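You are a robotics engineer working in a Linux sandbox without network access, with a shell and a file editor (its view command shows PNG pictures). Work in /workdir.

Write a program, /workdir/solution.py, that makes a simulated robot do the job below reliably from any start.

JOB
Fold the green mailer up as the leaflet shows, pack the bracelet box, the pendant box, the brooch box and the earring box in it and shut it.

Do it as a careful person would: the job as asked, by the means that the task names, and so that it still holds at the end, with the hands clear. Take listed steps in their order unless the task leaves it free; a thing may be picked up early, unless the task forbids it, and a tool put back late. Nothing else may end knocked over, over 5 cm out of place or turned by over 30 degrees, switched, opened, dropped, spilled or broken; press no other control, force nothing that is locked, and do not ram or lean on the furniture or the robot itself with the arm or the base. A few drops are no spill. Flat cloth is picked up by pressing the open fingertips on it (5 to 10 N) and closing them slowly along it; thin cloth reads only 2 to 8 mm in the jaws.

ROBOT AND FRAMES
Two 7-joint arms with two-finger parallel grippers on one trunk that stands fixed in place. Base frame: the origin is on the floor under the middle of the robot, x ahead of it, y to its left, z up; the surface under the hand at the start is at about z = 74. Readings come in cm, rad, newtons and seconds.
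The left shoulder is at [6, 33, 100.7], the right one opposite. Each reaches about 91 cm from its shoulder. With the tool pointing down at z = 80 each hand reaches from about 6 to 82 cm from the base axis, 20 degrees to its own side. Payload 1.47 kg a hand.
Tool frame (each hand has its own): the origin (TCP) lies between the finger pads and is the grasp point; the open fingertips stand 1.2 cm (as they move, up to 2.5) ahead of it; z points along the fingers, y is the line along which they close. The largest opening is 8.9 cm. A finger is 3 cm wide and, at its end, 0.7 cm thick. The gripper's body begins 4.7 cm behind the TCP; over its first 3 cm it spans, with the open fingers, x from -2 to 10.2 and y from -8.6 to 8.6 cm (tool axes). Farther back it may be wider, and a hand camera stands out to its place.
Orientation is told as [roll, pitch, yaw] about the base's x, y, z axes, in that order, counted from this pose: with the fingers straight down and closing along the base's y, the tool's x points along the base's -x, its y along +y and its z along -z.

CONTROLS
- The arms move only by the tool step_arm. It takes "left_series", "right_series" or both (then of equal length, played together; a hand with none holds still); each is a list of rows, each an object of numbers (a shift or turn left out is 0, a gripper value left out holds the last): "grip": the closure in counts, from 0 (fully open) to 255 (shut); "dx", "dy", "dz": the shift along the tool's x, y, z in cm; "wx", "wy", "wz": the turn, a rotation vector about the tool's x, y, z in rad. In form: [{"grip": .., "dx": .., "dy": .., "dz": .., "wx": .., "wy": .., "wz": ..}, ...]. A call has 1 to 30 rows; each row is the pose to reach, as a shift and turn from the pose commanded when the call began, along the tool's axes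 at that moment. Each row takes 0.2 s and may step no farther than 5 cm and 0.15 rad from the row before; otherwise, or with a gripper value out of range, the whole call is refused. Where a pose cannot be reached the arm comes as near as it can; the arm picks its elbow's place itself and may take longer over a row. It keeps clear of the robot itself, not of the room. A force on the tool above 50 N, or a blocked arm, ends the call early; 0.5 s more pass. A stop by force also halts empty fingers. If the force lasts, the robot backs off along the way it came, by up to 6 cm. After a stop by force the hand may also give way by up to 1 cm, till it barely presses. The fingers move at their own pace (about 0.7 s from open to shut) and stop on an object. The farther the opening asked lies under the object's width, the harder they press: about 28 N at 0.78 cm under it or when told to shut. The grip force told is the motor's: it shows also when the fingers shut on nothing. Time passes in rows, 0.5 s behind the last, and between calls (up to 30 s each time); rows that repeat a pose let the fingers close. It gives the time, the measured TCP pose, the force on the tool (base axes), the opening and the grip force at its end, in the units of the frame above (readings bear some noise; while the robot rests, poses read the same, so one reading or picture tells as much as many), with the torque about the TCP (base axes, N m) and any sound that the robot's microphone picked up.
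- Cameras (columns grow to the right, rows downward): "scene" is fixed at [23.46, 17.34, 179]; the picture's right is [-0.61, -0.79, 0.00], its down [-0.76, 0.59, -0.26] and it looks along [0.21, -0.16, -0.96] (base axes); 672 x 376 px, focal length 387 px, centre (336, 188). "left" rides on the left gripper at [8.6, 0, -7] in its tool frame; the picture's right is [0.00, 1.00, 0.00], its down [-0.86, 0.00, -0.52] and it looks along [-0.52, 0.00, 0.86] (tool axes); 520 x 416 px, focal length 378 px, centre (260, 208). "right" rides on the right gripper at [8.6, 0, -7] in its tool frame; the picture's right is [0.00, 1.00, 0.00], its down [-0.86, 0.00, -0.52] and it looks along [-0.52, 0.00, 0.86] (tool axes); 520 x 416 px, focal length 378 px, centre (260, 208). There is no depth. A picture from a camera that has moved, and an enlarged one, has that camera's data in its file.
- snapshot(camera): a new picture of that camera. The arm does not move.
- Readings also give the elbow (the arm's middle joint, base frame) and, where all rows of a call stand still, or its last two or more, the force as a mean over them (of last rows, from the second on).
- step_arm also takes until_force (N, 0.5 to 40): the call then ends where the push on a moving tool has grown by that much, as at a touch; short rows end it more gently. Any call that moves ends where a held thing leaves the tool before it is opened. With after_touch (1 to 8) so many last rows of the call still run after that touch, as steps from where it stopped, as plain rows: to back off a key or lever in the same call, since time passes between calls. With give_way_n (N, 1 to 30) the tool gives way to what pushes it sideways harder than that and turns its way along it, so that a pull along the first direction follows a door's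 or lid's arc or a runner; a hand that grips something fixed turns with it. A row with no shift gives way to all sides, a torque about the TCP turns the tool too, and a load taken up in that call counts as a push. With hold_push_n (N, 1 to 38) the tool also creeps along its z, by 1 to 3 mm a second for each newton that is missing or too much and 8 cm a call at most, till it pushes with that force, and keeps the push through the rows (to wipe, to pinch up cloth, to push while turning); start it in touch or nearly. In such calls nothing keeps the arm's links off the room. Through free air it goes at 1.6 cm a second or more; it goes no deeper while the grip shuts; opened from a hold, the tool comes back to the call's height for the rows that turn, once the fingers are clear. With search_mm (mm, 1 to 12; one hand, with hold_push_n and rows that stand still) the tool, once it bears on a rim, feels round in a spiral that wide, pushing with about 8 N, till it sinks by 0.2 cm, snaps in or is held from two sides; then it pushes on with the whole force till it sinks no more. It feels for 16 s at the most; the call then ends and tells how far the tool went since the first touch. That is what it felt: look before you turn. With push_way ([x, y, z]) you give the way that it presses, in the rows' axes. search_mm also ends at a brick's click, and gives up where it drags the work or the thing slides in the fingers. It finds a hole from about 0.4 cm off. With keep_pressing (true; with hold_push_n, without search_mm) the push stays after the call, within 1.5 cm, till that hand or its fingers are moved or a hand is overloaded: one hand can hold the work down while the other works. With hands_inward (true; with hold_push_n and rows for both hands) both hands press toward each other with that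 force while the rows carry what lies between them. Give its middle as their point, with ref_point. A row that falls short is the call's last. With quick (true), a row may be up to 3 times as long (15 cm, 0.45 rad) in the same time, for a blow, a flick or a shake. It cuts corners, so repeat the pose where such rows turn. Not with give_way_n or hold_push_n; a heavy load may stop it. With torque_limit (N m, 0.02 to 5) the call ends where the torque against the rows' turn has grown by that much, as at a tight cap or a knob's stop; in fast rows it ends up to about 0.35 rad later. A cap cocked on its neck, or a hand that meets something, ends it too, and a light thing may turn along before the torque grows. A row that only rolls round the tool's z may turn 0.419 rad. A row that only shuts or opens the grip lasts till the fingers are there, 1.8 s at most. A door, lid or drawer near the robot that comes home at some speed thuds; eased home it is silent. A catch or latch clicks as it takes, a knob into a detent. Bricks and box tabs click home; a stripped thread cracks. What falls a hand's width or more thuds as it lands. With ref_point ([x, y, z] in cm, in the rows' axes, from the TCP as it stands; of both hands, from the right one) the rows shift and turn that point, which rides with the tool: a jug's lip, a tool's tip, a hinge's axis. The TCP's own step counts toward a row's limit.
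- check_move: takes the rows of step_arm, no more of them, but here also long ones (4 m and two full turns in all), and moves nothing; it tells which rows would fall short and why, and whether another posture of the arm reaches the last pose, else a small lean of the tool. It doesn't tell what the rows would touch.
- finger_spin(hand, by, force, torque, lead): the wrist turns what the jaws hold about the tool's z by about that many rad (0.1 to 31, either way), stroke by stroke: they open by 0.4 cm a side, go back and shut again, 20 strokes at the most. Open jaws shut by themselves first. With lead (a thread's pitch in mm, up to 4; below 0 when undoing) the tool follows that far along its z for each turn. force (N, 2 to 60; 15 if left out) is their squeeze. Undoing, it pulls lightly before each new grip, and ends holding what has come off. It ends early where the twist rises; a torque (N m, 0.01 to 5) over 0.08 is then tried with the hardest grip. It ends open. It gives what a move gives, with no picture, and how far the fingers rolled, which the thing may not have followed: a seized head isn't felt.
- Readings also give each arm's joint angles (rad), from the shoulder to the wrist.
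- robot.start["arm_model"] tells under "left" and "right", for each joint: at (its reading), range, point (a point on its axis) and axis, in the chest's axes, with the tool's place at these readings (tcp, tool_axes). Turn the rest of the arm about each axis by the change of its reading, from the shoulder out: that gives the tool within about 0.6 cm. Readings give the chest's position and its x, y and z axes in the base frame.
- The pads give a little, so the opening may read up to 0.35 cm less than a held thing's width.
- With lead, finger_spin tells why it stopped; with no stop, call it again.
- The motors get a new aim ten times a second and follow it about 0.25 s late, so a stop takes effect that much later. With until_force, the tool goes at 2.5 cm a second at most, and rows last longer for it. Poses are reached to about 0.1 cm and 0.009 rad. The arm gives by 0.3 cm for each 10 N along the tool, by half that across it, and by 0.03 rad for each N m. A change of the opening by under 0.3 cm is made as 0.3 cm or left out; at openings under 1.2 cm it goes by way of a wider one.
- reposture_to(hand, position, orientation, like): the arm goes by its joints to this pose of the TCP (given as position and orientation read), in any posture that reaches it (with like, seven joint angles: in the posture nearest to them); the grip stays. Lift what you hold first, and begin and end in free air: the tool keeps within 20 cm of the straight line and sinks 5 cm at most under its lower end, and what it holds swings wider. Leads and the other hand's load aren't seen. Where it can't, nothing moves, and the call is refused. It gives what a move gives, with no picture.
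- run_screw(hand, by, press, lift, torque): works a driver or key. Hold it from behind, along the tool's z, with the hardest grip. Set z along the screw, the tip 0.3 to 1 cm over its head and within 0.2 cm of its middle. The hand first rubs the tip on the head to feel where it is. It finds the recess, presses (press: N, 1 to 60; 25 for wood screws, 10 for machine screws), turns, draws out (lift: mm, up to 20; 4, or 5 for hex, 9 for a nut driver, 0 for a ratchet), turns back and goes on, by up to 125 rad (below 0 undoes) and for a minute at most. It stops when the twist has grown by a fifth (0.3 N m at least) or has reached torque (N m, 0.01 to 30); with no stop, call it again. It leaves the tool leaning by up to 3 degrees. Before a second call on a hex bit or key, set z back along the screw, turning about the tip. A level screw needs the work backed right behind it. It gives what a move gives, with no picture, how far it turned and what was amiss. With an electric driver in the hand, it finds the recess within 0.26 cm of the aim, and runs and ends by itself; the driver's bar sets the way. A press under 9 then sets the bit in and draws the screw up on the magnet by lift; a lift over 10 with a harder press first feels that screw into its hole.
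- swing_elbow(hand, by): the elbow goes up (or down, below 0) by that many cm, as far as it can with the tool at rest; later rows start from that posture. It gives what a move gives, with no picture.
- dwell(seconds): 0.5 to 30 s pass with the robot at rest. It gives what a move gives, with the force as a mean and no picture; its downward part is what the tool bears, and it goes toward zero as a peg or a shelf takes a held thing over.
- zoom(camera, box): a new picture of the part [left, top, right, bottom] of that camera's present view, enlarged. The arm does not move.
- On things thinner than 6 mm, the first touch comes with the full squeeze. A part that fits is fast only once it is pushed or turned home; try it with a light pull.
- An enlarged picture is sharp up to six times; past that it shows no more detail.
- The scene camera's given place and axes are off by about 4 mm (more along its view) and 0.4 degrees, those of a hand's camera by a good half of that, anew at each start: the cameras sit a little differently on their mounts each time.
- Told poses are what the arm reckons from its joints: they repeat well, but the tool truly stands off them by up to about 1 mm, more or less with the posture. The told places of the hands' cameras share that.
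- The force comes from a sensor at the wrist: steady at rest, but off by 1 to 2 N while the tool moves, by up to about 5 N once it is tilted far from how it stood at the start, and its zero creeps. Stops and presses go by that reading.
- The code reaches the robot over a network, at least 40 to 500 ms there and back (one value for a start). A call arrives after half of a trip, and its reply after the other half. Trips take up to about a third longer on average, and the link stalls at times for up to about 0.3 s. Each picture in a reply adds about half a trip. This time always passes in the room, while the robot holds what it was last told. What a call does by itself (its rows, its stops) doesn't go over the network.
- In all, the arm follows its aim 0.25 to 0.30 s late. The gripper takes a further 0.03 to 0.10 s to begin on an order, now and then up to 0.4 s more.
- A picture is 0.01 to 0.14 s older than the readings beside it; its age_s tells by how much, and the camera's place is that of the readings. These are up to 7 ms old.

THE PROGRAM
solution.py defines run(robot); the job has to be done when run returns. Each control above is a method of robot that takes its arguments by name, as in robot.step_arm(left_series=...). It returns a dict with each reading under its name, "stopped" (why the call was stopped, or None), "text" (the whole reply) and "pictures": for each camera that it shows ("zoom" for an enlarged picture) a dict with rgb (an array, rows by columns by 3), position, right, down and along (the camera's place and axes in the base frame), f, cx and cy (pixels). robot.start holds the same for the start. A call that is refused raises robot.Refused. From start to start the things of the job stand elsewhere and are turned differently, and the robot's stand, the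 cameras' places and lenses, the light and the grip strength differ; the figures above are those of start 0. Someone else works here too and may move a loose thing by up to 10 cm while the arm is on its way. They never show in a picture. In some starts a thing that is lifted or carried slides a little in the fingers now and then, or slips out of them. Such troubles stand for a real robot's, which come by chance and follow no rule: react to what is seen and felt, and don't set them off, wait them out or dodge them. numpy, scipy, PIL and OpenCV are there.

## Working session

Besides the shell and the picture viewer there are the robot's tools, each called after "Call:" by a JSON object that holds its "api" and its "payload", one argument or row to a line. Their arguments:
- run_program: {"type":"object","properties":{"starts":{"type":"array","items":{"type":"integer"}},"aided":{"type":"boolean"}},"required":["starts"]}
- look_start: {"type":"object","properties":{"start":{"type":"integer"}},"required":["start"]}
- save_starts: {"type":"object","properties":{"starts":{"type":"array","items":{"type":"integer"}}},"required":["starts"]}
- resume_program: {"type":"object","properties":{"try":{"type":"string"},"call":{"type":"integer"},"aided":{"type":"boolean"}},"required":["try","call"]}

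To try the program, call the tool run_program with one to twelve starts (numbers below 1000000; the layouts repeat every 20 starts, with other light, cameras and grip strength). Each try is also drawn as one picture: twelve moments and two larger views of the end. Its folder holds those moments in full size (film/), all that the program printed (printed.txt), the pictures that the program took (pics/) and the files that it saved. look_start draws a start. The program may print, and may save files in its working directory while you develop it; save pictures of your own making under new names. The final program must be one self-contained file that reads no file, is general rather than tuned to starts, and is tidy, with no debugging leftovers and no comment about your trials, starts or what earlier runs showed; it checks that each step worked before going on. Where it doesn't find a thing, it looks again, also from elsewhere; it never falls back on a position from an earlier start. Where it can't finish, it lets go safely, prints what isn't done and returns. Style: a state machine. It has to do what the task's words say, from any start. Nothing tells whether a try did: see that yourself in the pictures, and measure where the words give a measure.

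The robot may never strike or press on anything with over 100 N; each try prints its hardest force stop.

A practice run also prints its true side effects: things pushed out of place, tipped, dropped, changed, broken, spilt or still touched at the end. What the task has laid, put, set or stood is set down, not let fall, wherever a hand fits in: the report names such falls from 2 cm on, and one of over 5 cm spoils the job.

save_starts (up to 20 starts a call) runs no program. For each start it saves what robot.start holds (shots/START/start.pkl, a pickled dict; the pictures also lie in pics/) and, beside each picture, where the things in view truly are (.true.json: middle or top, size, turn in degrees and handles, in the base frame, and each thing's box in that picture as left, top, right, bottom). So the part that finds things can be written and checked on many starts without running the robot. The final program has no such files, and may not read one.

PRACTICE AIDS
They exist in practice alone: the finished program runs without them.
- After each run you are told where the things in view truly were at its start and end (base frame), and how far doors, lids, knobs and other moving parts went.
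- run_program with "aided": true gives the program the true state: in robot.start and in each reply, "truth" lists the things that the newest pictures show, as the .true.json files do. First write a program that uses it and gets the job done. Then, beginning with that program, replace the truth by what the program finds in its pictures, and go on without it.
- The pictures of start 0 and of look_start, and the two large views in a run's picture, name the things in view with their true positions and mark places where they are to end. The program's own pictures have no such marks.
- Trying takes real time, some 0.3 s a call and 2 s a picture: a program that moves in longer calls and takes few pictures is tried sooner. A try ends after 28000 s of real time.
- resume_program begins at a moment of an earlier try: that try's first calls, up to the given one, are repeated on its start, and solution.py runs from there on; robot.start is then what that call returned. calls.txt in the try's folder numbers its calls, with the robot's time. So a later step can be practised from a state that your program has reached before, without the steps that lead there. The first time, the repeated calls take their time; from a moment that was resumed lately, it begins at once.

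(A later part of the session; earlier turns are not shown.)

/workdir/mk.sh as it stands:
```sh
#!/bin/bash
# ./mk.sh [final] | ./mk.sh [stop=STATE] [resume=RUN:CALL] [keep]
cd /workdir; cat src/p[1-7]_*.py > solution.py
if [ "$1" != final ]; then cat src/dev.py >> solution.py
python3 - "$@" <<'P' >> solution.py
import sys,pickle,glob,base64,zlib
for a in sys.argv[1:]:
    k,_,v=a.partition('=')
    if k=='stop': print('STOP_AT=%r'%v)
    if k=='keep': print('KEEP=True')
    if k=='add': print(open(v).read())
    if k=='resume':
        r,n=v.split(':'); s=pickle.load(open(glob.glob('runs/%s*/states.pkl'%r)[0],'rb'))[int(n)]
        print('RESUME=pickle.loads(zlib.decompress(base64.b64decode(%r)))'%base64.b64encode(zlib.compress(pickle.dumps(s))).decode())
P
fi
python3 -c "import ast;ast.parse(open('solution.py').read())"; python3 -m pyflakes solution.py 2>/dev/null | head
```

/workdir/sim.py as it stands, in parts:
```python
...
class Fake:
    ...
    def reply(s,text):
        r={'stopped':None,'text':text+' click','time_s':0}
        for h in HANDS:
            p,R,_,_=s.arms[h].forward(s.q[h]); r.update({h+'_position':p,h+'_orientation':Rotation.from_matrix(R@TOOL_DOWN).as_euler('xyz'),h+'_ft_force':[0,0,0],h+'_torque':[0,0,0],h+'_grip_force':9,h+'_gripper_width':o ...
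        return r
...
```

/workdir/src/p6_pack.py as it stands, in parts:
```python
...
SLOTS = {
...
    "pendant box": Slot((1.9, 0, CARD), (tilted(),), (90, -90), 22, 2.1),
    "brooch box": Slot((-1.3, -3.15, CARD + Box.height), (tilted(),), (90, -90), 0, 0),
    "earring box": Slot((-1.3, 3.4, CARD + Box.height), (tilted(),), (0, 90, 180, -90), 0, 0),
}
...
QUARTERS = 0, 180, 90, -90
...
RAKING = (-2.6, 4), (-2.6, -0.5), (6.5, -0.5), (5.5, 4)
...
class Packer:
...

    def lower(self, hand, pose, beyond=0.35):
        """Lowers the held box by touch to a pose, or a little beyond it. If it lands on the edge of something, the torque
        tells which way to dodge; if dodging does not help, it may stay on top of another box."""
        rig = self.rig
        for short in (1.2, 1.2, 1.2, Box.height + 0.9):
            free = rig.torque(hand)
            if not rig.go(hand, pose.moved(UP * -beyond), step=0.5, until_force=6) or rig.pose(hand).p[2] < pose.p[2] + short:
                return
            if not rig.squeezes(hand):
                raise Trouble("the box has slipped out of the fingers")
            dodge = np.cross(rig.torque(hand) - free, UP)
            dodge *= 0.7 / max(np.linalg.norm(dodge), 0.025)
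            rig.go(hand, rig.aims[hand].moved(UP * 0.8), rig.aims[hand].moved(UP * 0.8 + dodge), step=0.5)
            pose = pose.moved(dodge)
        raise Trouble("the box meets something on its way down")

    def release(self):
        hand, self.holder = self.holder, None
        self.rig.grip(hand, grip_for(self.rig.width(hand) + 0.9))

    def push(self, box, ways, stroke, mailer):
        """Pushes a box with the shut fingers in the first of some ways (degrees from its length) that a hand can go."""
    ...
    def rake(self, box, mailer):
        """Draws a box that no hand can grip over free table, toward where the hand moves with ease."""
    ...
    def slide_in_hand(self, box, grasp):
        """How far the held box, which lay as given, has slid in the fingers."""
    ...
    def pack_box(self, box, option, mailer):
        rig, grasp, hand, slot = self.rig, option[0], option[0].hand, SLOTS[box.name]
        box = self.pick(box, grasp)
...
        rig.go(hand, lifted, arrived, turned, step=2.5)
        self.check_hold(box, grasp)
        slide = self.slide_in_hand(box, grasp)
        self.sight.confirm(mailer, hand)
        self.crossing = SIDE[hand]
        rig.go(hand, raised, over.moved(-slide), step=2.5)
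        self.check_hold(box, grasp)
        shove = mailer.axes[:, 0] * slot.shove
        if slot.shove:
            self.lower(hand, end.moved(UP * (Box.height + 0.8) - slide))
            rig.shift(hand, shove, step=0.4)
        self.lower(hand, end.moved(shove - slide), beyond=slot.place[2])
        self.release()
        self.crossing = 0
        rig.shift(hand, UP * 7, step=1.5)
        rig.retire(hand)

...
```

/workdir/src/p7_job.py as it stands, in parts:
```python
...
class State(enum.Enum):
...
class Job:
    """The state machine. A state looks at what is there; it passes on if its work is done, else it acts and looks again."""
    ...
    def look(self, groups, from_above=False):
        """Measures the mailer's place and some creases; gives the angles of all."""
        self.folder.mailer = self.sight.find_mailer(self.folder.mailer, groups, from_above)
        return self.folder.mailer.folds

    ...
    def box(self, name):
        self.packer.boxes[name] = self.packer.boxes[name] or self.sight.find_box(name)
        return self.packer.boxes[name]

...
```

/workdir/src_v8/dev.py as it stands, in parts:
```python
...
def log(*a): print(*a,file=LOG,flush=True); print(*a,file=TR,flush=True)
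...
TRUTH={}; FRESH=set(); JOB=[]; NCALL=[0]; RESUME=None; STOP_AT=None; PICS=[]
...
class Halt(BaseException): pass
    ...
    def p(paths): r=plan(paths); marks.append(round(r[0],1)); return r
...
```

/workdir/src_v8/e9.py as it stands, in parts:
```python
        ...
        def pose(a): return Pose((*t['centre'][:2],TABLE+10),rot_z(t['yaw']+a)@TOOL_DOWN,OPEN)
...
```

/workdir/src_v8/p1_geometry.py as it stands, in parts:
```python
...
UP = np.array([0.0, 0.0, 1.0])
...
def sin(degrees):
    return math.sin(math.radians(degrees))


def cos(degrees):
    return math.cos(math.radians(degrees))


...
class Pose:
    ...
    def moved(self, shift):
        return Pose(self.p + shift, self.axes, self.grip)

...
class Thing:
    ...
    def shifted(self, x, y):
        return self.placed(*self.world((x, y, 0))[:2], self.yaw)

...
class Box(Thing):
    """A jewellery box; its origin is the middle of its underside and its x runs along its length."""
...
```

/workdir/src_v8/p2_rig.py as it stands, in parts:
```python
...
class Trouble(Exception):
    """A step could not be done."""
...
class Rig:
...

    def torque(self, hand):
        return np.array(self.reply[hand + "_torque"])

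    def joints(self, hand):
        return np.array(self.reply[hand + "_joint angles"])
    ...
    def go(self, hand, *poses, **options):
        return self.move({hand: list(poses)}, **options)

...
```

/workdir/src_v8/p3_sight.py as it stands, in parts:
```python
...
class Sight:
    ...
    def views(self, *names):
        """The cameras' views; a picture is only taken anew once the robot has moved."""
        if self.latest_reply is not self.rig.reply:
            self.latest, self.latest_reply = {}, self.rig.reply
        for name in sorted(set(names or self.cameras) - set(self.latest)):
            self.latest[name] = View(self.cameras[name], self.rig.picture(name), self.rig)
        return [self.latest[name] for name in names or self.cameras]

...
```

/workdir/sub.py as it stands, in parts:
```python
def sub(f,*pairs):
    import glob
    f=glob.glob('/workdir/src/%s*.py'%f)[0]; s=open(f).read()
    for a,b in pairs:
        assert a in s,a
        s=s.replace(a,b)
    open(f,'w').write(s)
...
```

```bash
cd /workdir && cat > ed.py <<'E'
exec(open('sub.py').read())
s=open('src/p6_pack.py').read()
a=s.index('    def lower(self'); b=s.index('    def release(self')
s=s[:a]+'''    def lower(self, hand, pose, beyond=0.35):
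        """Lowers the held box by touch to a pose or a little beyond it. It may come to rest on another box."""
        self.rig.go(hand, pose.moved(UP * -beyond), step=0.5, until_force=6)
        if self.rig.pose(hand).p[2] > pose.p[2] + Box.height + 0.3:
            raise Trouble("the box meets something on its way down")

'''+s[b:]
open('src/p6_pack.py','w').write(s)
sub('p6',('(90, -90), 22, 2.1)','(90, -90), 22, 2.5)'),
('''        slide = self.slide_in_hand(box, grasp)
''','''        slide = np.zeros(3) if slot.shove else self.slide_in_hand(box, grasp)  # The back wall places a shoved box.
'''))
sub('p2',('''    def torque(self, hand):
        return np.array(self.reply[hand + "_torque"])

''',''))
E
python3 ed.py; grep -n "torque" src/p[1-7]*.py; cat > src/x_rake.py <<'E'
_pack=Job.pack; TODO={'bracelet box':1,'brooch box':1,'earring box':1}
def pack(j):
    name=next(n for n in SLOTS if n not in j.done)
    if TODO.pop(name,0):
        j.look([]); b=j.box(name); m=j.folder.mailer
        if name[:3]=='bra':
            way=max(QUARTERS,key=lambda w: b.shifted(cos(w),sin(w)).origin[1])
            j.packer.push(b,[way],((-2.6,4),(-2.6,-0.5),(10,-0.5),(9,4)),m)
        elif name[:3]=='bro':
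            prod=itertools.product
            itertools.product=lambda *a,**k: prod(*a[:2],(30,-30),(40,),a[4]) if len(a)==5 else prod(*a,**k)
            try: j.packer.rake(b,m)
            finally: itertools.product=prod
        else: j.packer.push(b,[max(QUARTERS,key=lambda w: b.shifted(cos(w),sin(w)).origin[0])],RAKING,m)
        j.sight.views(); t=TRUTH[name]; log('  PUSHED',name,b.origin,b.yaw,t['centre'],t['yaw'],t['tilt'])
        return State.PACK
    return _pack(j)
Job.pack=pack
E
grep -m1 "^PACK" runs/093_start123/log.txt; ./mk.sh stop=lid_flaps resume=093_start123:309 add=src/x_rake.py
```

```text
PACK #312 t664
```

Call:
{"api": "resume_program", "payload": {
  "try": "runs/093_start123",
  "call": 309,
  "aided": true
}}

```text
start 123: the program ran to its end; ended at 962 s after 138 calls; force stops 0; side effects: none; picture: runs/094_start123/film.png
truly, at the start (base frame, cm): green mailer middle [35.1, -8.5, 74.1], turned -88.0 degrees; bracelet box middle [56.9, 22.5, 74.8], turned 169.0 degrees; green mailer inside top [35.5, -8.5, 74.3], turned -88.0 degrees; pendant box middle [26.7, -38.7, 74.8], turned 5.0 degrees; brooch box middle [45.8, -32.0, 74.8], turned 108.0 degrees; earring box middle [29.1, 17.2, 74.8], turned -61.0 degrees; green mailer left back ear middle [43.2, 3.7, 74.1], turned to 0.0 degrees (shut 90.0, open 0.0); green mailer left lid wing middle [51.9, 2.8, 74.1], turned to 0.0 degrees (shut 90.0, open 0.0); green mailer left wall top middle [34.6, 7.6, 74.1], turned to 0.0 degrees (shut 90.0, open 0.0); green mailer left inner wall middle [34.5, 10.8, 74.1], turned to 0.0 degrees (shut 90.0, open 0.0); green mailer left outer wall middle [34.7, 4.3, 74.1], turned to -0.0 degrees (shut 90.0, open 0.0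); green mailer right wall top middle [35.5, -24.6, 74.1], turned to 0.0 degrees (shut 90.0, open 0.0); green mailer right back ear middle [43.8, -20.3, 74.1], turned to 0.0 degrees (shut 90.0, open 0.0); green mailer right outer wall middle [35.4, -21.3, 74.1], turned to -0.0 degrees (shut 90.0, open 0.0); green mailer right inner wall middle [35.6, -27.8, 74.1], turned to 0.0 degrees (shut 90.0, open 0.0); green mailer back wall middle [43.7, -8.3, 74.1], turned to -0.0 degrees (shut 90.0, open 0.0)
truly, at the end (base frame, cm): green mailer middle [44.2, -3.6, 74.1], turned -90.0 degrees; bracelet box middle [43.0, -3.5, 75.1], turned 90.0 degrees; green mailer inside top [44.6, -3.6, 74.3], turned -90.0 degrees; pendant box middle [47.5, -3.6, 75.1], turned 90.0 degrees; brooch box middle [42.8, -6.9, 76.8], turned 90.0 degrees; earring box middle [42.9, -0.3, 76.8], turned -90.0 degrees; green mailer right lid wing middle [49.9, -14.5, 85.6], turned to 0.1 degrees (shut 90.0, open 0.0); green mailer right wall top middle [44.1, -13.1, 80.0], turned to 92.1 degrees (shut 90.0, open 0.0); green mailer tuck flap middle [50.0, -3.6, 93.6], turned to 1.0 degrees (shut 90.0, open 0.0); green mailer left lid wing middle [50.0, 7.2, 85.6], turned to 0.3 degrees (shut 90.0, open 0.0); green mailer right outer wall middle [44.1, -13.5, 77.1], turned to 89.5 degrees (shut 90.0, open 0.0); green mailer right front ear middle [40.9, -13.1, 77.0], turned to 89.5 degrees (shut 90.0, open 0.0); green mailer right inner wall middle [44.1, -12.7, 77.1], turned to 87.2 degrees (shut 90.0, open 0.0); green mailer right back ear middle [47.3, -13.1, 77.0], turned to 89.5 degrees (shut 90.0, open 0.0); green mailer lid middle [50.0, -3.6, 85.5], turned to -0.1 degrees (shut 90.0, open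 0.0); green mailer left wall top middle [44.2, 5.9, 80.1], turned to 87.6 degrees (shut 90.0, open 0.0)
truly, parts that move: green mailer left back ear turns from 90 (shut) to 0 (open) degrees: 0 at the start, -36.1 to 146 on the way, 89.5 at the end; green mailer left lid wing turns from 90 (shut) to 0 (open) degrees: 0 at the start, 0 to 0.3 on the way, 0.3 at the end; green mailer left wall top turns from 90 (shut) to 0 (open) degrees: 0 at the start, 0 to 98.1 on the way, 87.6 at the end; green mailer left inner wall turns from 90 (shut) to 0 (open) degrees: 0 at the start, 0 to 109.2 on the way, 91.7 at the end; green mailer left outer wall turns from 90 (shut) to 0 (open) degrees: -0 at the start, -0 to 90.5 on the way, 89.5 at the end; green mailer right wall top turns from 90 (shut) to 0 (open) degrees: 0 at the start, -0.4 to 99.1 on the way, 92.1 at the end; green mailer right back ear turns from 90 (shut) to 0 (open) degrees: 0 at the start, -36.1 to 146.2 on the way, 89.5 at the end; green mailer right outer wall turns from 90 (shut) to 0 (open) degrees: -0 at the start, -0 to 90.4 on the way, 89.5 at the end
```

```bash
cd /workdir && ls && cat mk.sh && grep -n "PUSHED\|rake\|RAKE" runs/094_start123/log.txt | head -30; wc -l src/*.py
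```

```text
data
ed.py
ev.sh
fin.py
ikchk.py
lg.sh
mk.sh
mont.py
off.py
pics
runs
sheet.py
shots
sim.py
solution.py
solution_086.py
src
src_v1
src_v2
src_v3
src_v4
src_v5
src_v6
src_v7
src_v8
start0
sub.py
t1.py
t10.py
t11.py
t12.py
t13.py
t14.py
t15.py
t16.py
t17.py
t18.py
t19.py
t2.py
t20.py
t21.py
t22.py
t23.py
t24.py
t25.py
t26.py
t27.py
t28.py
t29.py
t3.py
t30.py
t31.py
t32.py
t33.py
t4.py
t40.py
t41.py
t42.py
t43.py
t44.py
t5.py
t6.py
t7.py
t8.py
t9.py
tr.sh
tt.sh
v
viz.py
x_exp.py
x_once.py
#!/bin/bash
# ./mk.sh [final] | ./mk.sh [stop=STATE] [resume=RUN:CALL] [keep]
cd /workdir; cat src/p[1-7]_*.py > solution.py
if [ "$1" != final ]; then cat src/dev.py >> solution.py
python3 - "$@" <<'P' >> solution.py
import sys,pickle,glob,base64,zlib
for a in sys.argv[1:]:
    k,_,v=a.partition('=')
    if k=='stop': print('STOP_AT=%r'%v)
    if k=='keep': print('KEEP=True')
    if k=='add': print(open(v).read())
    if k=='resume':
        r,n=v.split(':'); s=pickle.load(open(glob.glob('runs/%s*/states.pkl'%r)[0],'rb'))[int(n)]
        print('RESUME=pickle.loads(zlib.decompress(base64.b64decode(%r)))'%base64.b64encode(zlib.compress(pickle.dumps(s))).decode())
P
fi
python3 -c "import ast;ast.parse(open('solution.py').read())"; python3 -m pyflakes solution.py 2>/dev/null | head
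4:  PUSHED bracelet box [56.82 31.11 74.  ] 168.8518752428166 [59.0, 41.2, 74.8] 169.0 0
58:  PUSHED brooch box [ 46.01 -37.15  74.  ] 107.92248357911434 [43.7, -29.1, 74.8] 104.0 0
67:  PUSHED earring box [39.52 28.61 74.  ] 26.63671581614832 [45.9, 31.7, 74.8] -63.0 0
     1 src/arms_saved.py
   128 src/dev.py
    13 src/e1.py
    22 src/e2.py
    41 src/e3.py
    17 src/e4.py
    14 src/e5.py
     8 src/e6.py
     2 src/e7.py
     5 src/e8.py
    23 src/e9.py
   111 src/lib0.py
   460 src/p1_geometry.py
   244 src/p2_rig.py
   367 src/p3_sight.py
   380 src/p4_fold.py
   114 src/p5_lid.py
   244 src/p6_pack.py
   261 src/p7_job.py
     2 src/x_cross.py
    11 src/x_drop.py
    13 src/x_exp.py
    18 src/x_rake.py
  2499 total
```

```bash
cd /workdir && cat src/p6_pack.py && cat src/p7_job.py
```

```text
# ----------------------------------------------------------------------------- moving the boxes

# Where each box goes in the tray, in the order of packing. The hand only fits near the tray's middle, so the two small
# boxes lie on the long one. Place of the box's underside; turn of the hand in the tray; turns of the hand on the box
# (0: closing across its width); lean of the hand toward its camera; how far the box is shoved toward the back wall.
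Slot = collections.namedtuple("Slot", "place turns grips lean shove")
SLOTS = {
    "bracelet box": Slot((-1.5, 0, CARD), (tilted(-5, 0, 90), tilted(-5, 0, -90)), (0, 180), 0, 0),
    "pendant box": Slot((1.9, 0, CARD), (tilted(),), (90, -90), 22, 2.5),
    "brooch box": Slot((-1.3, -3.15, CARD + Box.height), (tilted(),), (90, -90), 0, 0),
    "earring box": Slot((-1.3, 3.4, CARD + Box.height), (tilted(),), (0, 90, 180, -90), 0, 0),
}
Grasp = collections.namedtuple("Grasp", "hand turn lean")
OVER_TABLE, OVER_WALL = 4.5, 8.5
CROWDING = (-1, 0.3), (0.3, 1.0), (1.0, 3.0)
QUARTERS = 0, 180, 90, -90
# Strokes of a fingertip that pushes a box: how far past the box's side it is, and how high over its top.
TIPPING = (-2.6, 4), (-2.6, -1.5), (3.4, 0), (3.4, 4)
RAKING = (-2.6, 4), (-2.6, -0.5), (6.5, -0.5), (5.5, 4)


def hands_for(box):
    """The hand on a box's side of the table; near the middle, the other one too."""
    return sorted(HANDS, key=lambda hand: -SIDE[hand] * box.origin[1])[:1 if abs(box.origin[1]) > 15 else 2]


class Packer:
    """The moves that take the boxes about. They are carried low, and set down by touch."""

    def __init__(self, rig, sight):
        self.rig, self.sight, self.boxes, self.holder = rig, sight, {}, None
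        self.crossing = 0  # the side wall that a box has been taken over without being set down yet

    @staticmethod
    def width(box, grasp):
        return box.size[0 if grasp.turn % 180 else 1]

    def others(self, box):
        return [other for other in self.boxes.values() if other and other.name != box.name]

    def on_box(self, box, grasp):
        """The hand as it holds a box: with about half its strength, which the card bears."""
        depth = 0.6 if grasp.lean == 0 else 0.3 + 1.6 * abs(sin(grasp.lean))
        return box.pose((0, 0, depth), rot_z(grasp.turn) @ tilted(-grasp.lean), grip_for(self.width(box, grasp) - 0.2))

    def around_box(self, box, grasp):
        return self.on_box(box, grasp).with_grip(grip_for(self.width(box, grasp) + 2.4))

    def approach(self, box, grasp):
        """From a pose within easy reach, by way of one that shows the box, down to it."""
        pose = self.around_box(box, grasp)
        hover = pose.moved(pose.axes[:, 2] * -8).with_grip(OPEN)
        reach = (hover.p - self.rig.arms[grasp.hand].points[1]) * (1, 1, 0)
        length = np.linalg.norm(reach)
        return [hover.moved(UP * 5 + reach * (np.clip(length, 34, 56) / length - 1)), hover, pose]

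    def crowding(self, box, path, mailer):
        """How much the hand along a path comes near anything but the bare table; 0 is not at all."""
        table, card = self.sight.table, mailer.points()
        fields = (table.under(self.others(box), 0.4), 2.2, 3), (table.room(table.free) <= 0.5, 4.0, 3), (table.tall(), 22, 60)
        worst = 0.0
        for pose in in_steps(path, 4, 0.4):
            points = hand_points(pose)
            worst = max(worst, sum(table.at(cells, points[points[:, 2] < TABLE + height]).sum() / many for cells, height, many in fields)
                        + 8 * max(0.0, 0.6 - hand_gap(pose, card[card[:, 2] > TABLE + 1])))
        return worst

    def choose(self, box, options, path_of, mailer, checked, crowded):
        """The option whose way an arm can go and is crowded within some bounds; only its first poses are checked for that."""
        options = [o for o in options if crowded[0] < self.crowding(box, path_of(o)[1:checked], mailer) <= crowded[1]]
        with contextlib.suppress(Trouble):
            return self.rig.choose(options, lambda o: {o[0].hand: path_of(o)}, 0.2 if crowded[1] < 1 else -0.1)
        return None

    def pick(self, box, grasp):
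        """Takes a box after a look at it from close by; gives it as it lay."""
        rig, hand = self.rig, grasp.hand
        high, hover, _ = self.approach(box, grasp)
        self.boxes[box.name] = None
        rig.come(hand, high, 0)
        rig.go(hand, hover, step=2.5)
        seen = self.sight.box_in(box.name, self.sight.views(hand))
        if seen is None:
            raise Trouble(f"the {box.name} is no longer where it was")
        seen = seen.placed(*seen.origin[:2], box.yaw + wrap(seen.yaw - box.yaw, 90 if box.size[0] == box.size[1] else 180))
        if np.linalg.norm(seen.origin - box.origin) > 2 or abs(seen.yaw - box.yaw) > 12:
            self.boxes[box.name] = seen
            raise Trouble(f"the {box.name} has moved")
        pose = self.around_box(seen, grasp)
        rig.go(hand, pose.moved(pose.axes[:, 2] * -2.5), step=1.5)
        if likeness(seen, self.sight.views(hand)) < 0.6:
            raise Trouble(f"the {box.name} is no longer under the hand")
        if rig.go(hand, pose, step=0.5, until_force=5):
            raise Trouble(f"a finger has met something beside the {box.name}")
        rig.go(hand, pose.with_grip(grip_for(self.width(box, grasp) + 0.6)), self.on_box(seen, grasp))
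        self.holder = hand
        self.check_hold(box, grasp)
        return seen

    def check_hold(self, box, grasp):
        if not self.rig.squeezes(grasp.hand) or self.rig.width(grasp.hand) > self.width(box, grasp) + 0.5:
            raise Trouble(f"the {box.name} is not properly in the fingers")

    def lower(self, hand, pose, beyond=0.35):
        """Lowers the held box by touch to a pose or a little beyond it. It may come to rest on another box."""
        self.rig.go(hand, pose.moved(UP * -beyond), step=0.5, until_force=6)
        if self.rig.pose(hand).p[2] > pose.p[2] + Box.height + 0.3:
            raise Trouble("the box meets something on its way down")

    def release(self):
        hand, self.holder = self.holder, None
        self.rig.grip(hand, grip_for(self.rig.width(hand) + 0.9))

    def push(self, box, ways, stroke, mailer):
        """Pushes a box with the shut fingers in the first of some ways (degrees from its length) that a hand can go."""
        def path_of(option):
            grasp, way, aside = option
            start, turn = -box.size[1 if way % 180 else 0] / 2, rot_z(way) @ tilted(grasp.lean, aside, grasp.turn)
            return [box.pose(rot_z(way) @ (start + on, 0, box.height + over), turn, SHUT) for on, over in stroke]
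        options = [(Grasp(hand, turn, lean), way, aside) for way, hand, aside, lean, turn in
                   itertools.product(ways, hands_for(box), (0, 30, -30), (0, 40, -40), (90, -90))]
        option = self.choose(box, options, path_of, mailer, None, (-1, 1.0))
        self.boxes[box.name] = None
        if option is None:
            raise Trouble(f"no hand can get at the {box.name}")
        hand, path = option[0].hand, path_of(option)
        self.rig.come(hand, path[0], 0)
        self.rig.go(hand, *path, step=0.5, until_force=9)
        self.rig.retire(hand)

    def rake(self, box, mailer):
        """Draws a box that no hand can grip over free table, toward where the hand moves with ease."""
        table, goal = self.sight.table, unit(box.local(self.rig.rest_place[hands_for(box)[0]])[:2])
        taken, ways = ~table.free | table.under([mailer, *self.others(box)], 0.5), []
        for gain, way in sorted(((goal @ (cos(way), sin(way)), way) for way in QUARTERS), reverse=True):
            sweep = table.under([box.shifted(length * cos(way), length * sin(way)) for length in (4, 8)], 0)
            if gain > 0.5 and not (sweep & taken).any():
                ways.append(way)
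        self.push(box, ways, RAKING, mailer)

    def shifting_path(self, box, grasp, place):
        start, end = (self.on_box(b, grasp) for b in (box, place))
        return [start.moved(UP * OVER_TABLE), end.moved(UP * OVER_TABLE), end.moved(UP * 1.8), end]

    def shift_box(self, box, places, mailer):
        """Lays a box down in the first of some places on the table that a hand can take it to.
        One that stands on its edge is only laid flat, and one that cannot be gripped is only drawn nearer."""
        rig = self.rig
        if box.stands:
            self.push(box, (90, -90), TIPPING, mailer)
            return

        def path_of(option):
            return self.approach(box, option[0]) + self.shifting_path(box, *option)
        turns = [turn for turn in QUARTERS if self.width(box, Grasp(None, turn, 0)) < 7]
        for crowded, leans, place in itertools.product(CROWDING, ((0,), (25, -25)), places):
            options = [(Grasp(*grasp), place) for grasp in itertools.product(hands_for(box), turns, leans)]
            option = self.choose(box, options, path_of, mailer, None, crowded)
            if option:
                break
        else:
            self.rake(box, mailer)
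            return
        grasp, hand = option[0], option[0].hand
        path = self.shifting_path(self.pick(box, grasp), *option)
        rig.go(hand, *path[:3], step=2.0)
        self.check_hold(box, grasp)
        self.lower(hand, path[3])
        self.release()
        rig.shift(hand, UP * 6, step=2.0)
        rig.retire(hand)

    def packing_path(self, box, grasp, turn, mailer):
        """Up from the table, to the tray's side, round to the slot's heading, up, over the wall and down into the slot."""
        start, slot = self.on_box(box, grasp), SLOTS[box.name]
        in_tray = mailer.axes @ turn @ rot_z(-grasp.turn) @ box.axes.T
        end = Pose(mailer.world(slot.place) + in_tray @ (start.p - box.origin), in_tray @ start.axes, start.grip)
        end = end.moved(UP * box.size[1] / 2 * np.linalg.norm(in_tray[2, :2]))
        lifted, over = start.moved(UP * OVER_TABLE), Pose((*end.p[:2], start.p[2] + OVER_WALL), end.axes, end.grip)
        x, y, _ = mailer.world((-2, 24 * SIDE[grasp.hand], 0))
        turned = Pose(lifted.p, rot_z(heading(in_tray)) @ start.axes, start.grip)
        return [lifted, *[Pose((x, y, pose.p[2]), pose.axes, pose.grip) for pose in (lifted, turned, over)], over, end]

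    def slide_in_hand(self, box, grasp):
        """How far the held box, which lay as given, has slid in the fingers."""
        was, now = self.on_box(box, grasp), self.rig.pose(grasp.hand)
        turn = now.axes @ was.axes.T
        due = Box(box.name, now.p + turn @ (box.origin - was.p), heading(turn @ box.axes))
        views = self.sight.views(grasp.hand)
        seen = fit(due, views, shrinks=(8, 4))
        across = unit(now.axes[:, 0] * (1, 1, 0))
        slide = (seen.origin - due.origin) @ across
        if likeness(seen, views) < 0.5 or abs(slide) > 1.6:
            raise Trouble(f"the {box.name} hangs askew in the fingers")
        return across * slide * (abs(slide) > 0.3)

    def packing_option(self, box, mailer, crowded):
        """A grasp and a turn with which a hand can take a box from where it lies to its slot; or None."""
        slot, hand = SLOTS[box.name], HAND[1 if box.origin[1] > mailer.origin[1] else -1]
        options = [(Grasp(hand, grip, slot.lean), turn) for grip in slot.grips for turn in slot.turns if not box.stands]
        return self.choose(box, options, lambda o: self.approach(box, o[0]) + self.packing_path(box, *o, mailer),
                           mailer, -2, (-1, crowded))

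    def make_handy(self, box, spots, mailer):
        """Lays a box down on one of some spots, turned so that it can be packed from there."""
        places = [box.placed(*spot, box.yaw + turn) for spot in spots for turn in (0, 30, -30, 60, -60, 90, -90)]
        handy = list(itertools.islice((place for place in places if self.packing_option(place, mailer, 0.3)), 6))
        self.shift_box(box, handy + places[::7], mailer)

    def pack_box(self, box, option, mailer):
        rig, grasp, hand, slot = self.rig, option[0], option[0].hand, SLOTS[box.name]
        box = self.pick(box, grasp)
        lifted, arrived, turned, raised, over, end = self.packing_path(box, *option, mailer)
        rig.go(hand, lifted, arrived, turned, step=2.5)
        self.check_hold(box, grasp)
        slide = np.zeros(3) if slot.shove else self.slide_in_hand(box, grasp)  # The back wall places a shoved box.
        self.sight.confirm(mailer, hand)
        self.crossing = SIDE[hand]
        rig.go(hand, raised, over.moved(-slide), step=2.5)
        self.check_hold(box, grasp)
        shove = mailer.axes[:, 0] * slot.shove
        if slot.shove:
            self.lower(hand, end.moved(UP * (Box.height + 0.8) - slide))
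            rig.shift(hand, shove, step=0.4)
        self.lower(hand, end.moved(shove - slide), beyond=slot.place[2])
        self.release()
        self.crossing = 0
        rig.shift(hand, UP * 7, step=1.5)
        rig.retire(hand)

    def put_back(self, mailer):
        """Sets a box that is still in the fingers down on the table."""
        rig, hand = self.rig, self.holder
        rig.sync(hand)
        if rig.squeezes(hand):
            pose = rig.aims[hand]
            x, y, _ = mailer.local(pose.p)
            if abs(y) < 20 and abs(x) < 12:
                lifted = Pose((*pose.p[:2], TABLE + OVER_WALL + 3), pose.axes, pose.grip)
                rig.go(hand, lifted, lifted.moved(mailer.axes[:, 1] * (24 * SIDE[hand] - y)), step=2.0)
            rig.shift(hand, UP * min(0.0, TABLE + 2.3 - rig.aims[hand].p[2]), step=0.5, until_force=6)
        self.release()


# ----------------------------------------------------------------------------- the job

class State(enum.Enum):
    SURVEY = "find the mailer and the boxes"
    CLEAR = "clear the room for folding"
    BREAK_IN = "break in the long creases"
    BACK_WALL = "raise the back wall"
    FRONT_WALL = "raise the front wall"
    EARS = "fold the ears in"
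    LOOSEN = "raise the side flaps"
    LEFT_WALL = "roll the left wall down"
    RIGHT_WALL = "roll the right wall down"
    PACK = "pack the boxes"
    LID_FLAPS = "fold the tuck flap and the wings"
    SHUT = "shut the lid"
    DONE = "done"


TURNS_ALLOWED = collections.defaultdict(lambda: 8, {State.CLEAR: 16, State.PACK: 24, State.LID_FLAPS: 14})
TROUBLES_IN_A_ROW = 4
LONG_WALLS = [("back",), ("front",)]


def flap(side):
    return tuple((part, side) for part in ("outer", "top", "inner"))


class Job:
    """The state machine. A state looks at what is there; it passes on if its work is done, else it acts and looks again."""

    def __init__(self, robot):
        self.rig = Rig(robot)
        self.sight = Sight(self.rig)
        self.folder, self.packer = Folder(self.rig, self.sight), Packer(self.rig, self.sight)
        self.turns, self.done = collections.Counter(), set()
        self.overfold = {"back": None, "front": None}
        self.flat_place = self.bench = None

    def run(self, state=State.SURVEY):
        troubles = 0
        while state is not State.DONE and self.turns[state] < TURNS_ALLOWED[state] and troubles < TROUBLES_IN_A_ROW:
            self.turns[state] += 1
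            try:
                self.let_go()
                state, troubles = getattr(self, state.name.lower())(), 0
            except Exception as trouble:  # whatever it is, the hands are freed and the work is looked at anew
                print(f"Trying to {state.value}: {trouble}.")
                self.sight.latest.clear()
                troubles += 1
        if state is not State.DONE:
            for _ in range(3):
                with contextlib.suppress(Trouble, self.rig.robot.Refused):
                    self.let_go()
            print("Not done:", "; ".join(s.value for s in list(State)[list(State).index(state):-1]) + ".")

    def let_go(self):
        """Frees both hands, the one that holds the mailer down last."""
        self.rig.planned = {}
        if self.packer.holder:
            self.packer.put_back(self.folder.mailer)
        for hand in sorted(HANDS, key=lambda hand: hand != self.rig.moved_last):
            self.rig.withdraw(hand)

    def look(self, groups, from_above=False):
        """Measures the mailer's place and some creases; gives the angles of all."""
        self.folder.mailer = self.sight.find_mailer(self.folder.mailer, groups, from_above)
        return self.folder.mailer.folds

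    def look_at_lid(self):
        return self.look([("lid",), ("tuck",), (("wing", 1),), (("wing", -1),)], from_above=True)

    def look_at_walls(self):
        """Ears that are folded in do not show against the card, so each is taken for that until it is seen."""
        self.assume(dict.fromkeys(EARS, 75.0))
        return self.look(LONG_WALLS + [(ear,) for ear in EARS])

    def assume(self, folds):
        """Notes the angles of creases that the cameras cannot measure."""
        self.folder.mailer = self.folder.mailer.folded(folds)

    def off_bench(self):
        mailer = self.folder.mailer
        return np.linalg.norm(mailer.origin - self.bench.origin) > 2.5 or abs(mailer.yaw) > 6

    def aside(self):
        """Where the left arm has room to roll the left wall down."""
        y = np.clip(self.rig.room_width["left"] - 70, -17, -13)
        return Mailer(max(50, self.bench.origin[0]), y, 0)

    def box(self, name):
        self.packer.boxes[name] = self.packer.boxes[name] or self.sight.find_box(name)
        return self.packer.boxes[name]

    def spots(self, box, kept_clear, near):
        """Some places on the table with room for a box and the fingers, the nearest to a point first."""
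        table, radius = self.sight.table, np.linalg.norm(box.size) / 2
        others = table.under(self.packer.others(box), 0)
        reach = np.minimum(*[np.linalg.norm(table.cells - arm.points[1, :2], axis=2) for arm in self.rig.arms.values()])
        fitting = (table.room(table.free & ~others) > radius + 2) & (table.room(~kept_clear) > radius + 0.5) & (reach < 68)
        costs = np.linalg.norm(table.cells - near, axis=2) + 1.5 * np.abs(reach - np.clip(reach, 34, 56))
        spots = []
        for spot in table.cells[fitting][np.argsort(costs[fitting])]:
            if len(spots) < 5 and all(np.linalg.norm(spot - other) > 7 for other in spots):
                spots.append(spot)
        return spots

    def survey(self):
        self.folder.mailer, self.packer.boxes = self.sight.survey(1 + self.turns[State.SURVEY])
        near, far = self.sight.table.free_stretch(14)
        self.rig.room_width["left"] = max(OWN_WIDTH["left"], self.sight.table.left_edge())
        y = min(0.0, self.rig.room_width["left"] - 52)
        self.flat_place = Mailer(max(near + 8, min(44, far - 31)), y, 0)
        self.bench = Mailer(max(44, near + 8), y, 0)
        return State.CLEAR

    def folding_room(self):
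        """The cells that the flat mailer and the low parts of the hands will sweep."""
        table, blank = self.sight.table, self.folder.mailer
        sweep = [a.towards(b, t) for a, b in ((blank, self.flat_place), (self.flat_place, self.bench)) for t in span(0, 1, 0.1)]
        fields = [place.world([(x, y, 0) for x, y in mirrored([(near, half), (far, half)])]) for place, near, far, half in
                  ((blank, -16, 0, 7), (self.flat_place, -18, 0, 7), (self.bench, -14, 14, 28), (self.aside(), -8, 8, 16))]
        return table.under(sweep, 1.0) | table.cover(fields)

    def clear(self):
        self.look([])
        room = self.folding_room()
        for box in [self.box(name) for name in BOX_SIZES]:
            if (self.sight.table.under([box], 0) & room).any():
                places = [box.placed(*spot, box.yaw) for spot in self.spots(box, room, box.origin[:2])]
                self.packer.shift_box(box, places, self.folder.mailer)
                return State.CLEAR
        return State.BREAK_IN

    def break_in(self):
        folds = self.look([("front",), ("back",), ("base", "back"), ("front",)])
        if folds["base"] > 10:
            self.folder.rock_onto_base()
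            return State.BREAK_IN
        self.assume({"base": 0.0})
        if folds["back"] > 15 and folds["front"] > 12:
            return State.BACK_WALL
        self.folder.break_back_crease(self.flat_place)
        return State.BREAK_IN

    def next_overfold(self, wall):
        """How far to fold a long wall over: by as much more as it stands short of upright. None if it will do."""
        angle, last = self.look_at_walls()[wall], self.overfold[wall]
        if angle > 79.5:
            return None
        self.overfold[wall] = 150.5 if last is None or angle < 60 else min(162.0, last + (83 - angle) / 2)
        return self.overfold[wall]

    def back_wall(self):
        angle = self.next_overfold("back")
        if angle is None:
            return State.FRONT_WALL
        self.folder.raise_back_wall(angle)
        return State.BACK_WALL

    def front_wall(self):
        angle = self.next_overfold("front")
        if angle is None:
            return State.EARS
        self.folder.raise_front_wall(angle)
        return State.FRONT_WALL

    def ears(self):
        folds = self.look_at_walls()
        if self.off_bench():
            self.folder.slide_to(self.bench)
            return State.EARS
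        for side in (1, -1):
            if ("ears", side) not in self.done or min(folds["front ear", side], folds["back ear", side]) < 15:
                self.folder.fold_ears(side)
                self.done.add(("ears", side))
                return State.EARS
        self.assume(dict.fromkeys(EARS, 75.0))
        return State.LOOSEN

    def loosen(self):
        if self.look([*LONG_WALLS, flap(-1)[:1], flap(-1)[1:]])["outer", -1] > 15:
            return State.LEFT_WALL
        if self.off_bench():
            self.folder.slide_to(self.bench)
        else:
            self.folder.loosen_flap(-1)
        return State.LOOSEN

    def side_wall(self, side, place):
        """True if the wall of one side is locked: it stands, and has clicked or has been pressed twice."""
        folds = self.look([*LONG_WALLS, flap(side), flap(side)[:1], flap(side)[1:], flap(-side)[:1]])
        if self.turns["locking", side] >= 2 and folds["outer", side] > 80:
            self.assume(dict.fromkeys([*flap(side), ("front ear", side), ("back ear", side)], 90.0))
            return True
        self.turns["locking", side] += 2 if self.folder.fold_side(side, place) else 1
        self.assume(dict.fromkeys(flap(side), 90.0))
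        return False

    def left_wall(self):
        return State.RIGHT_WALL if self.side_wall(1, self.aside()) else State.LEFT_WALL

    def right_wall(self):
        return State.PACK if self.side_wall(-1, self.bench) else State.RIGHT_WALL

    def pack(self):
        self.look([("lid",)])
        mailer, name = self.folder.mailer, next(name for name in SLOTS if name not in self.done)
        if self.packer.boxes[name] is None and self.sight.in_tray(name, mailer):
            if self.packer.crossing:
                self.folder.clear_rim(self.packer.crossing)
            self.done.add(name)
            return State.LID_FLAPS if self.done >= set(SLOTS) else State.PACK
        box, table, benched = self.box(name), self.sight.table, mailer.towards(self.bench, 1)
        side = math.copysign(1, benched.local(box.origin)[1])
        in_the_way = (table.under([box], 0) & table.under([benched], 2.5)).any()
        option = None if in_the_way or self.off_bench() else self.packer.packing_option(box, mailer, 0.3 + 0.7 * self.turns[name])
        if option:
            self.packer.pack_box(box, option, mailer)
        elif in_the_way != self.off_bench():  # the tray makes room for the hand, or comes back
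            self.packer.boxes[name] = None
            self.folder.slide_to(self.bench.shifted(0, -9 * side * in_the_way))
        else:
            self.turns[name] += 1
            spots = self.spots(box, table.under([mailer, benched], 6), benched.world((4, 22 * side, 0))[:2])
            self.packer.make_handy(box, spots, mailer)
        return State.PACK

    def lid_flaps(self):
        folds = self.look_at_lid()
        if self.off_bench():
            self.folder.slide_to(self.bench)
            return State.LID_FLAPS
        for crease, least in (("tuck", 27), (("wing", -1), 80), (("wing", 1), 80)):
            if folds[crease] < least and self.turns[crease] < 3:
                self.turns[crease] += 1
                if crease == "tuck":
                    self.folder.break_tuck(-1)
                    self.assume({"tuck": 58.0})
                else:
                    self.folder.fold_wing(crease[1])
                return State.LID_FLAPS
        return State.SHUT

    def shut(self):
        lid = self.look([("lid",), ("tuck",)])["lid"]
        if lid > 80 and "lid" in self.done:
            return State.DONE
        if lid < 30:
            self.folder.swing_lid(1)
        else:
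            self.folder.come_onto_lid(1)
        self.assume({"lid": 90.0, "tuck": 90.0, ("wing", 1): 90.0, ("wing", -1): 90.0})
        self.folder.press_lid(1)
        self.done.add("lid")
        return State.SHUT


def run(robot):
    Job(robot).run()
```

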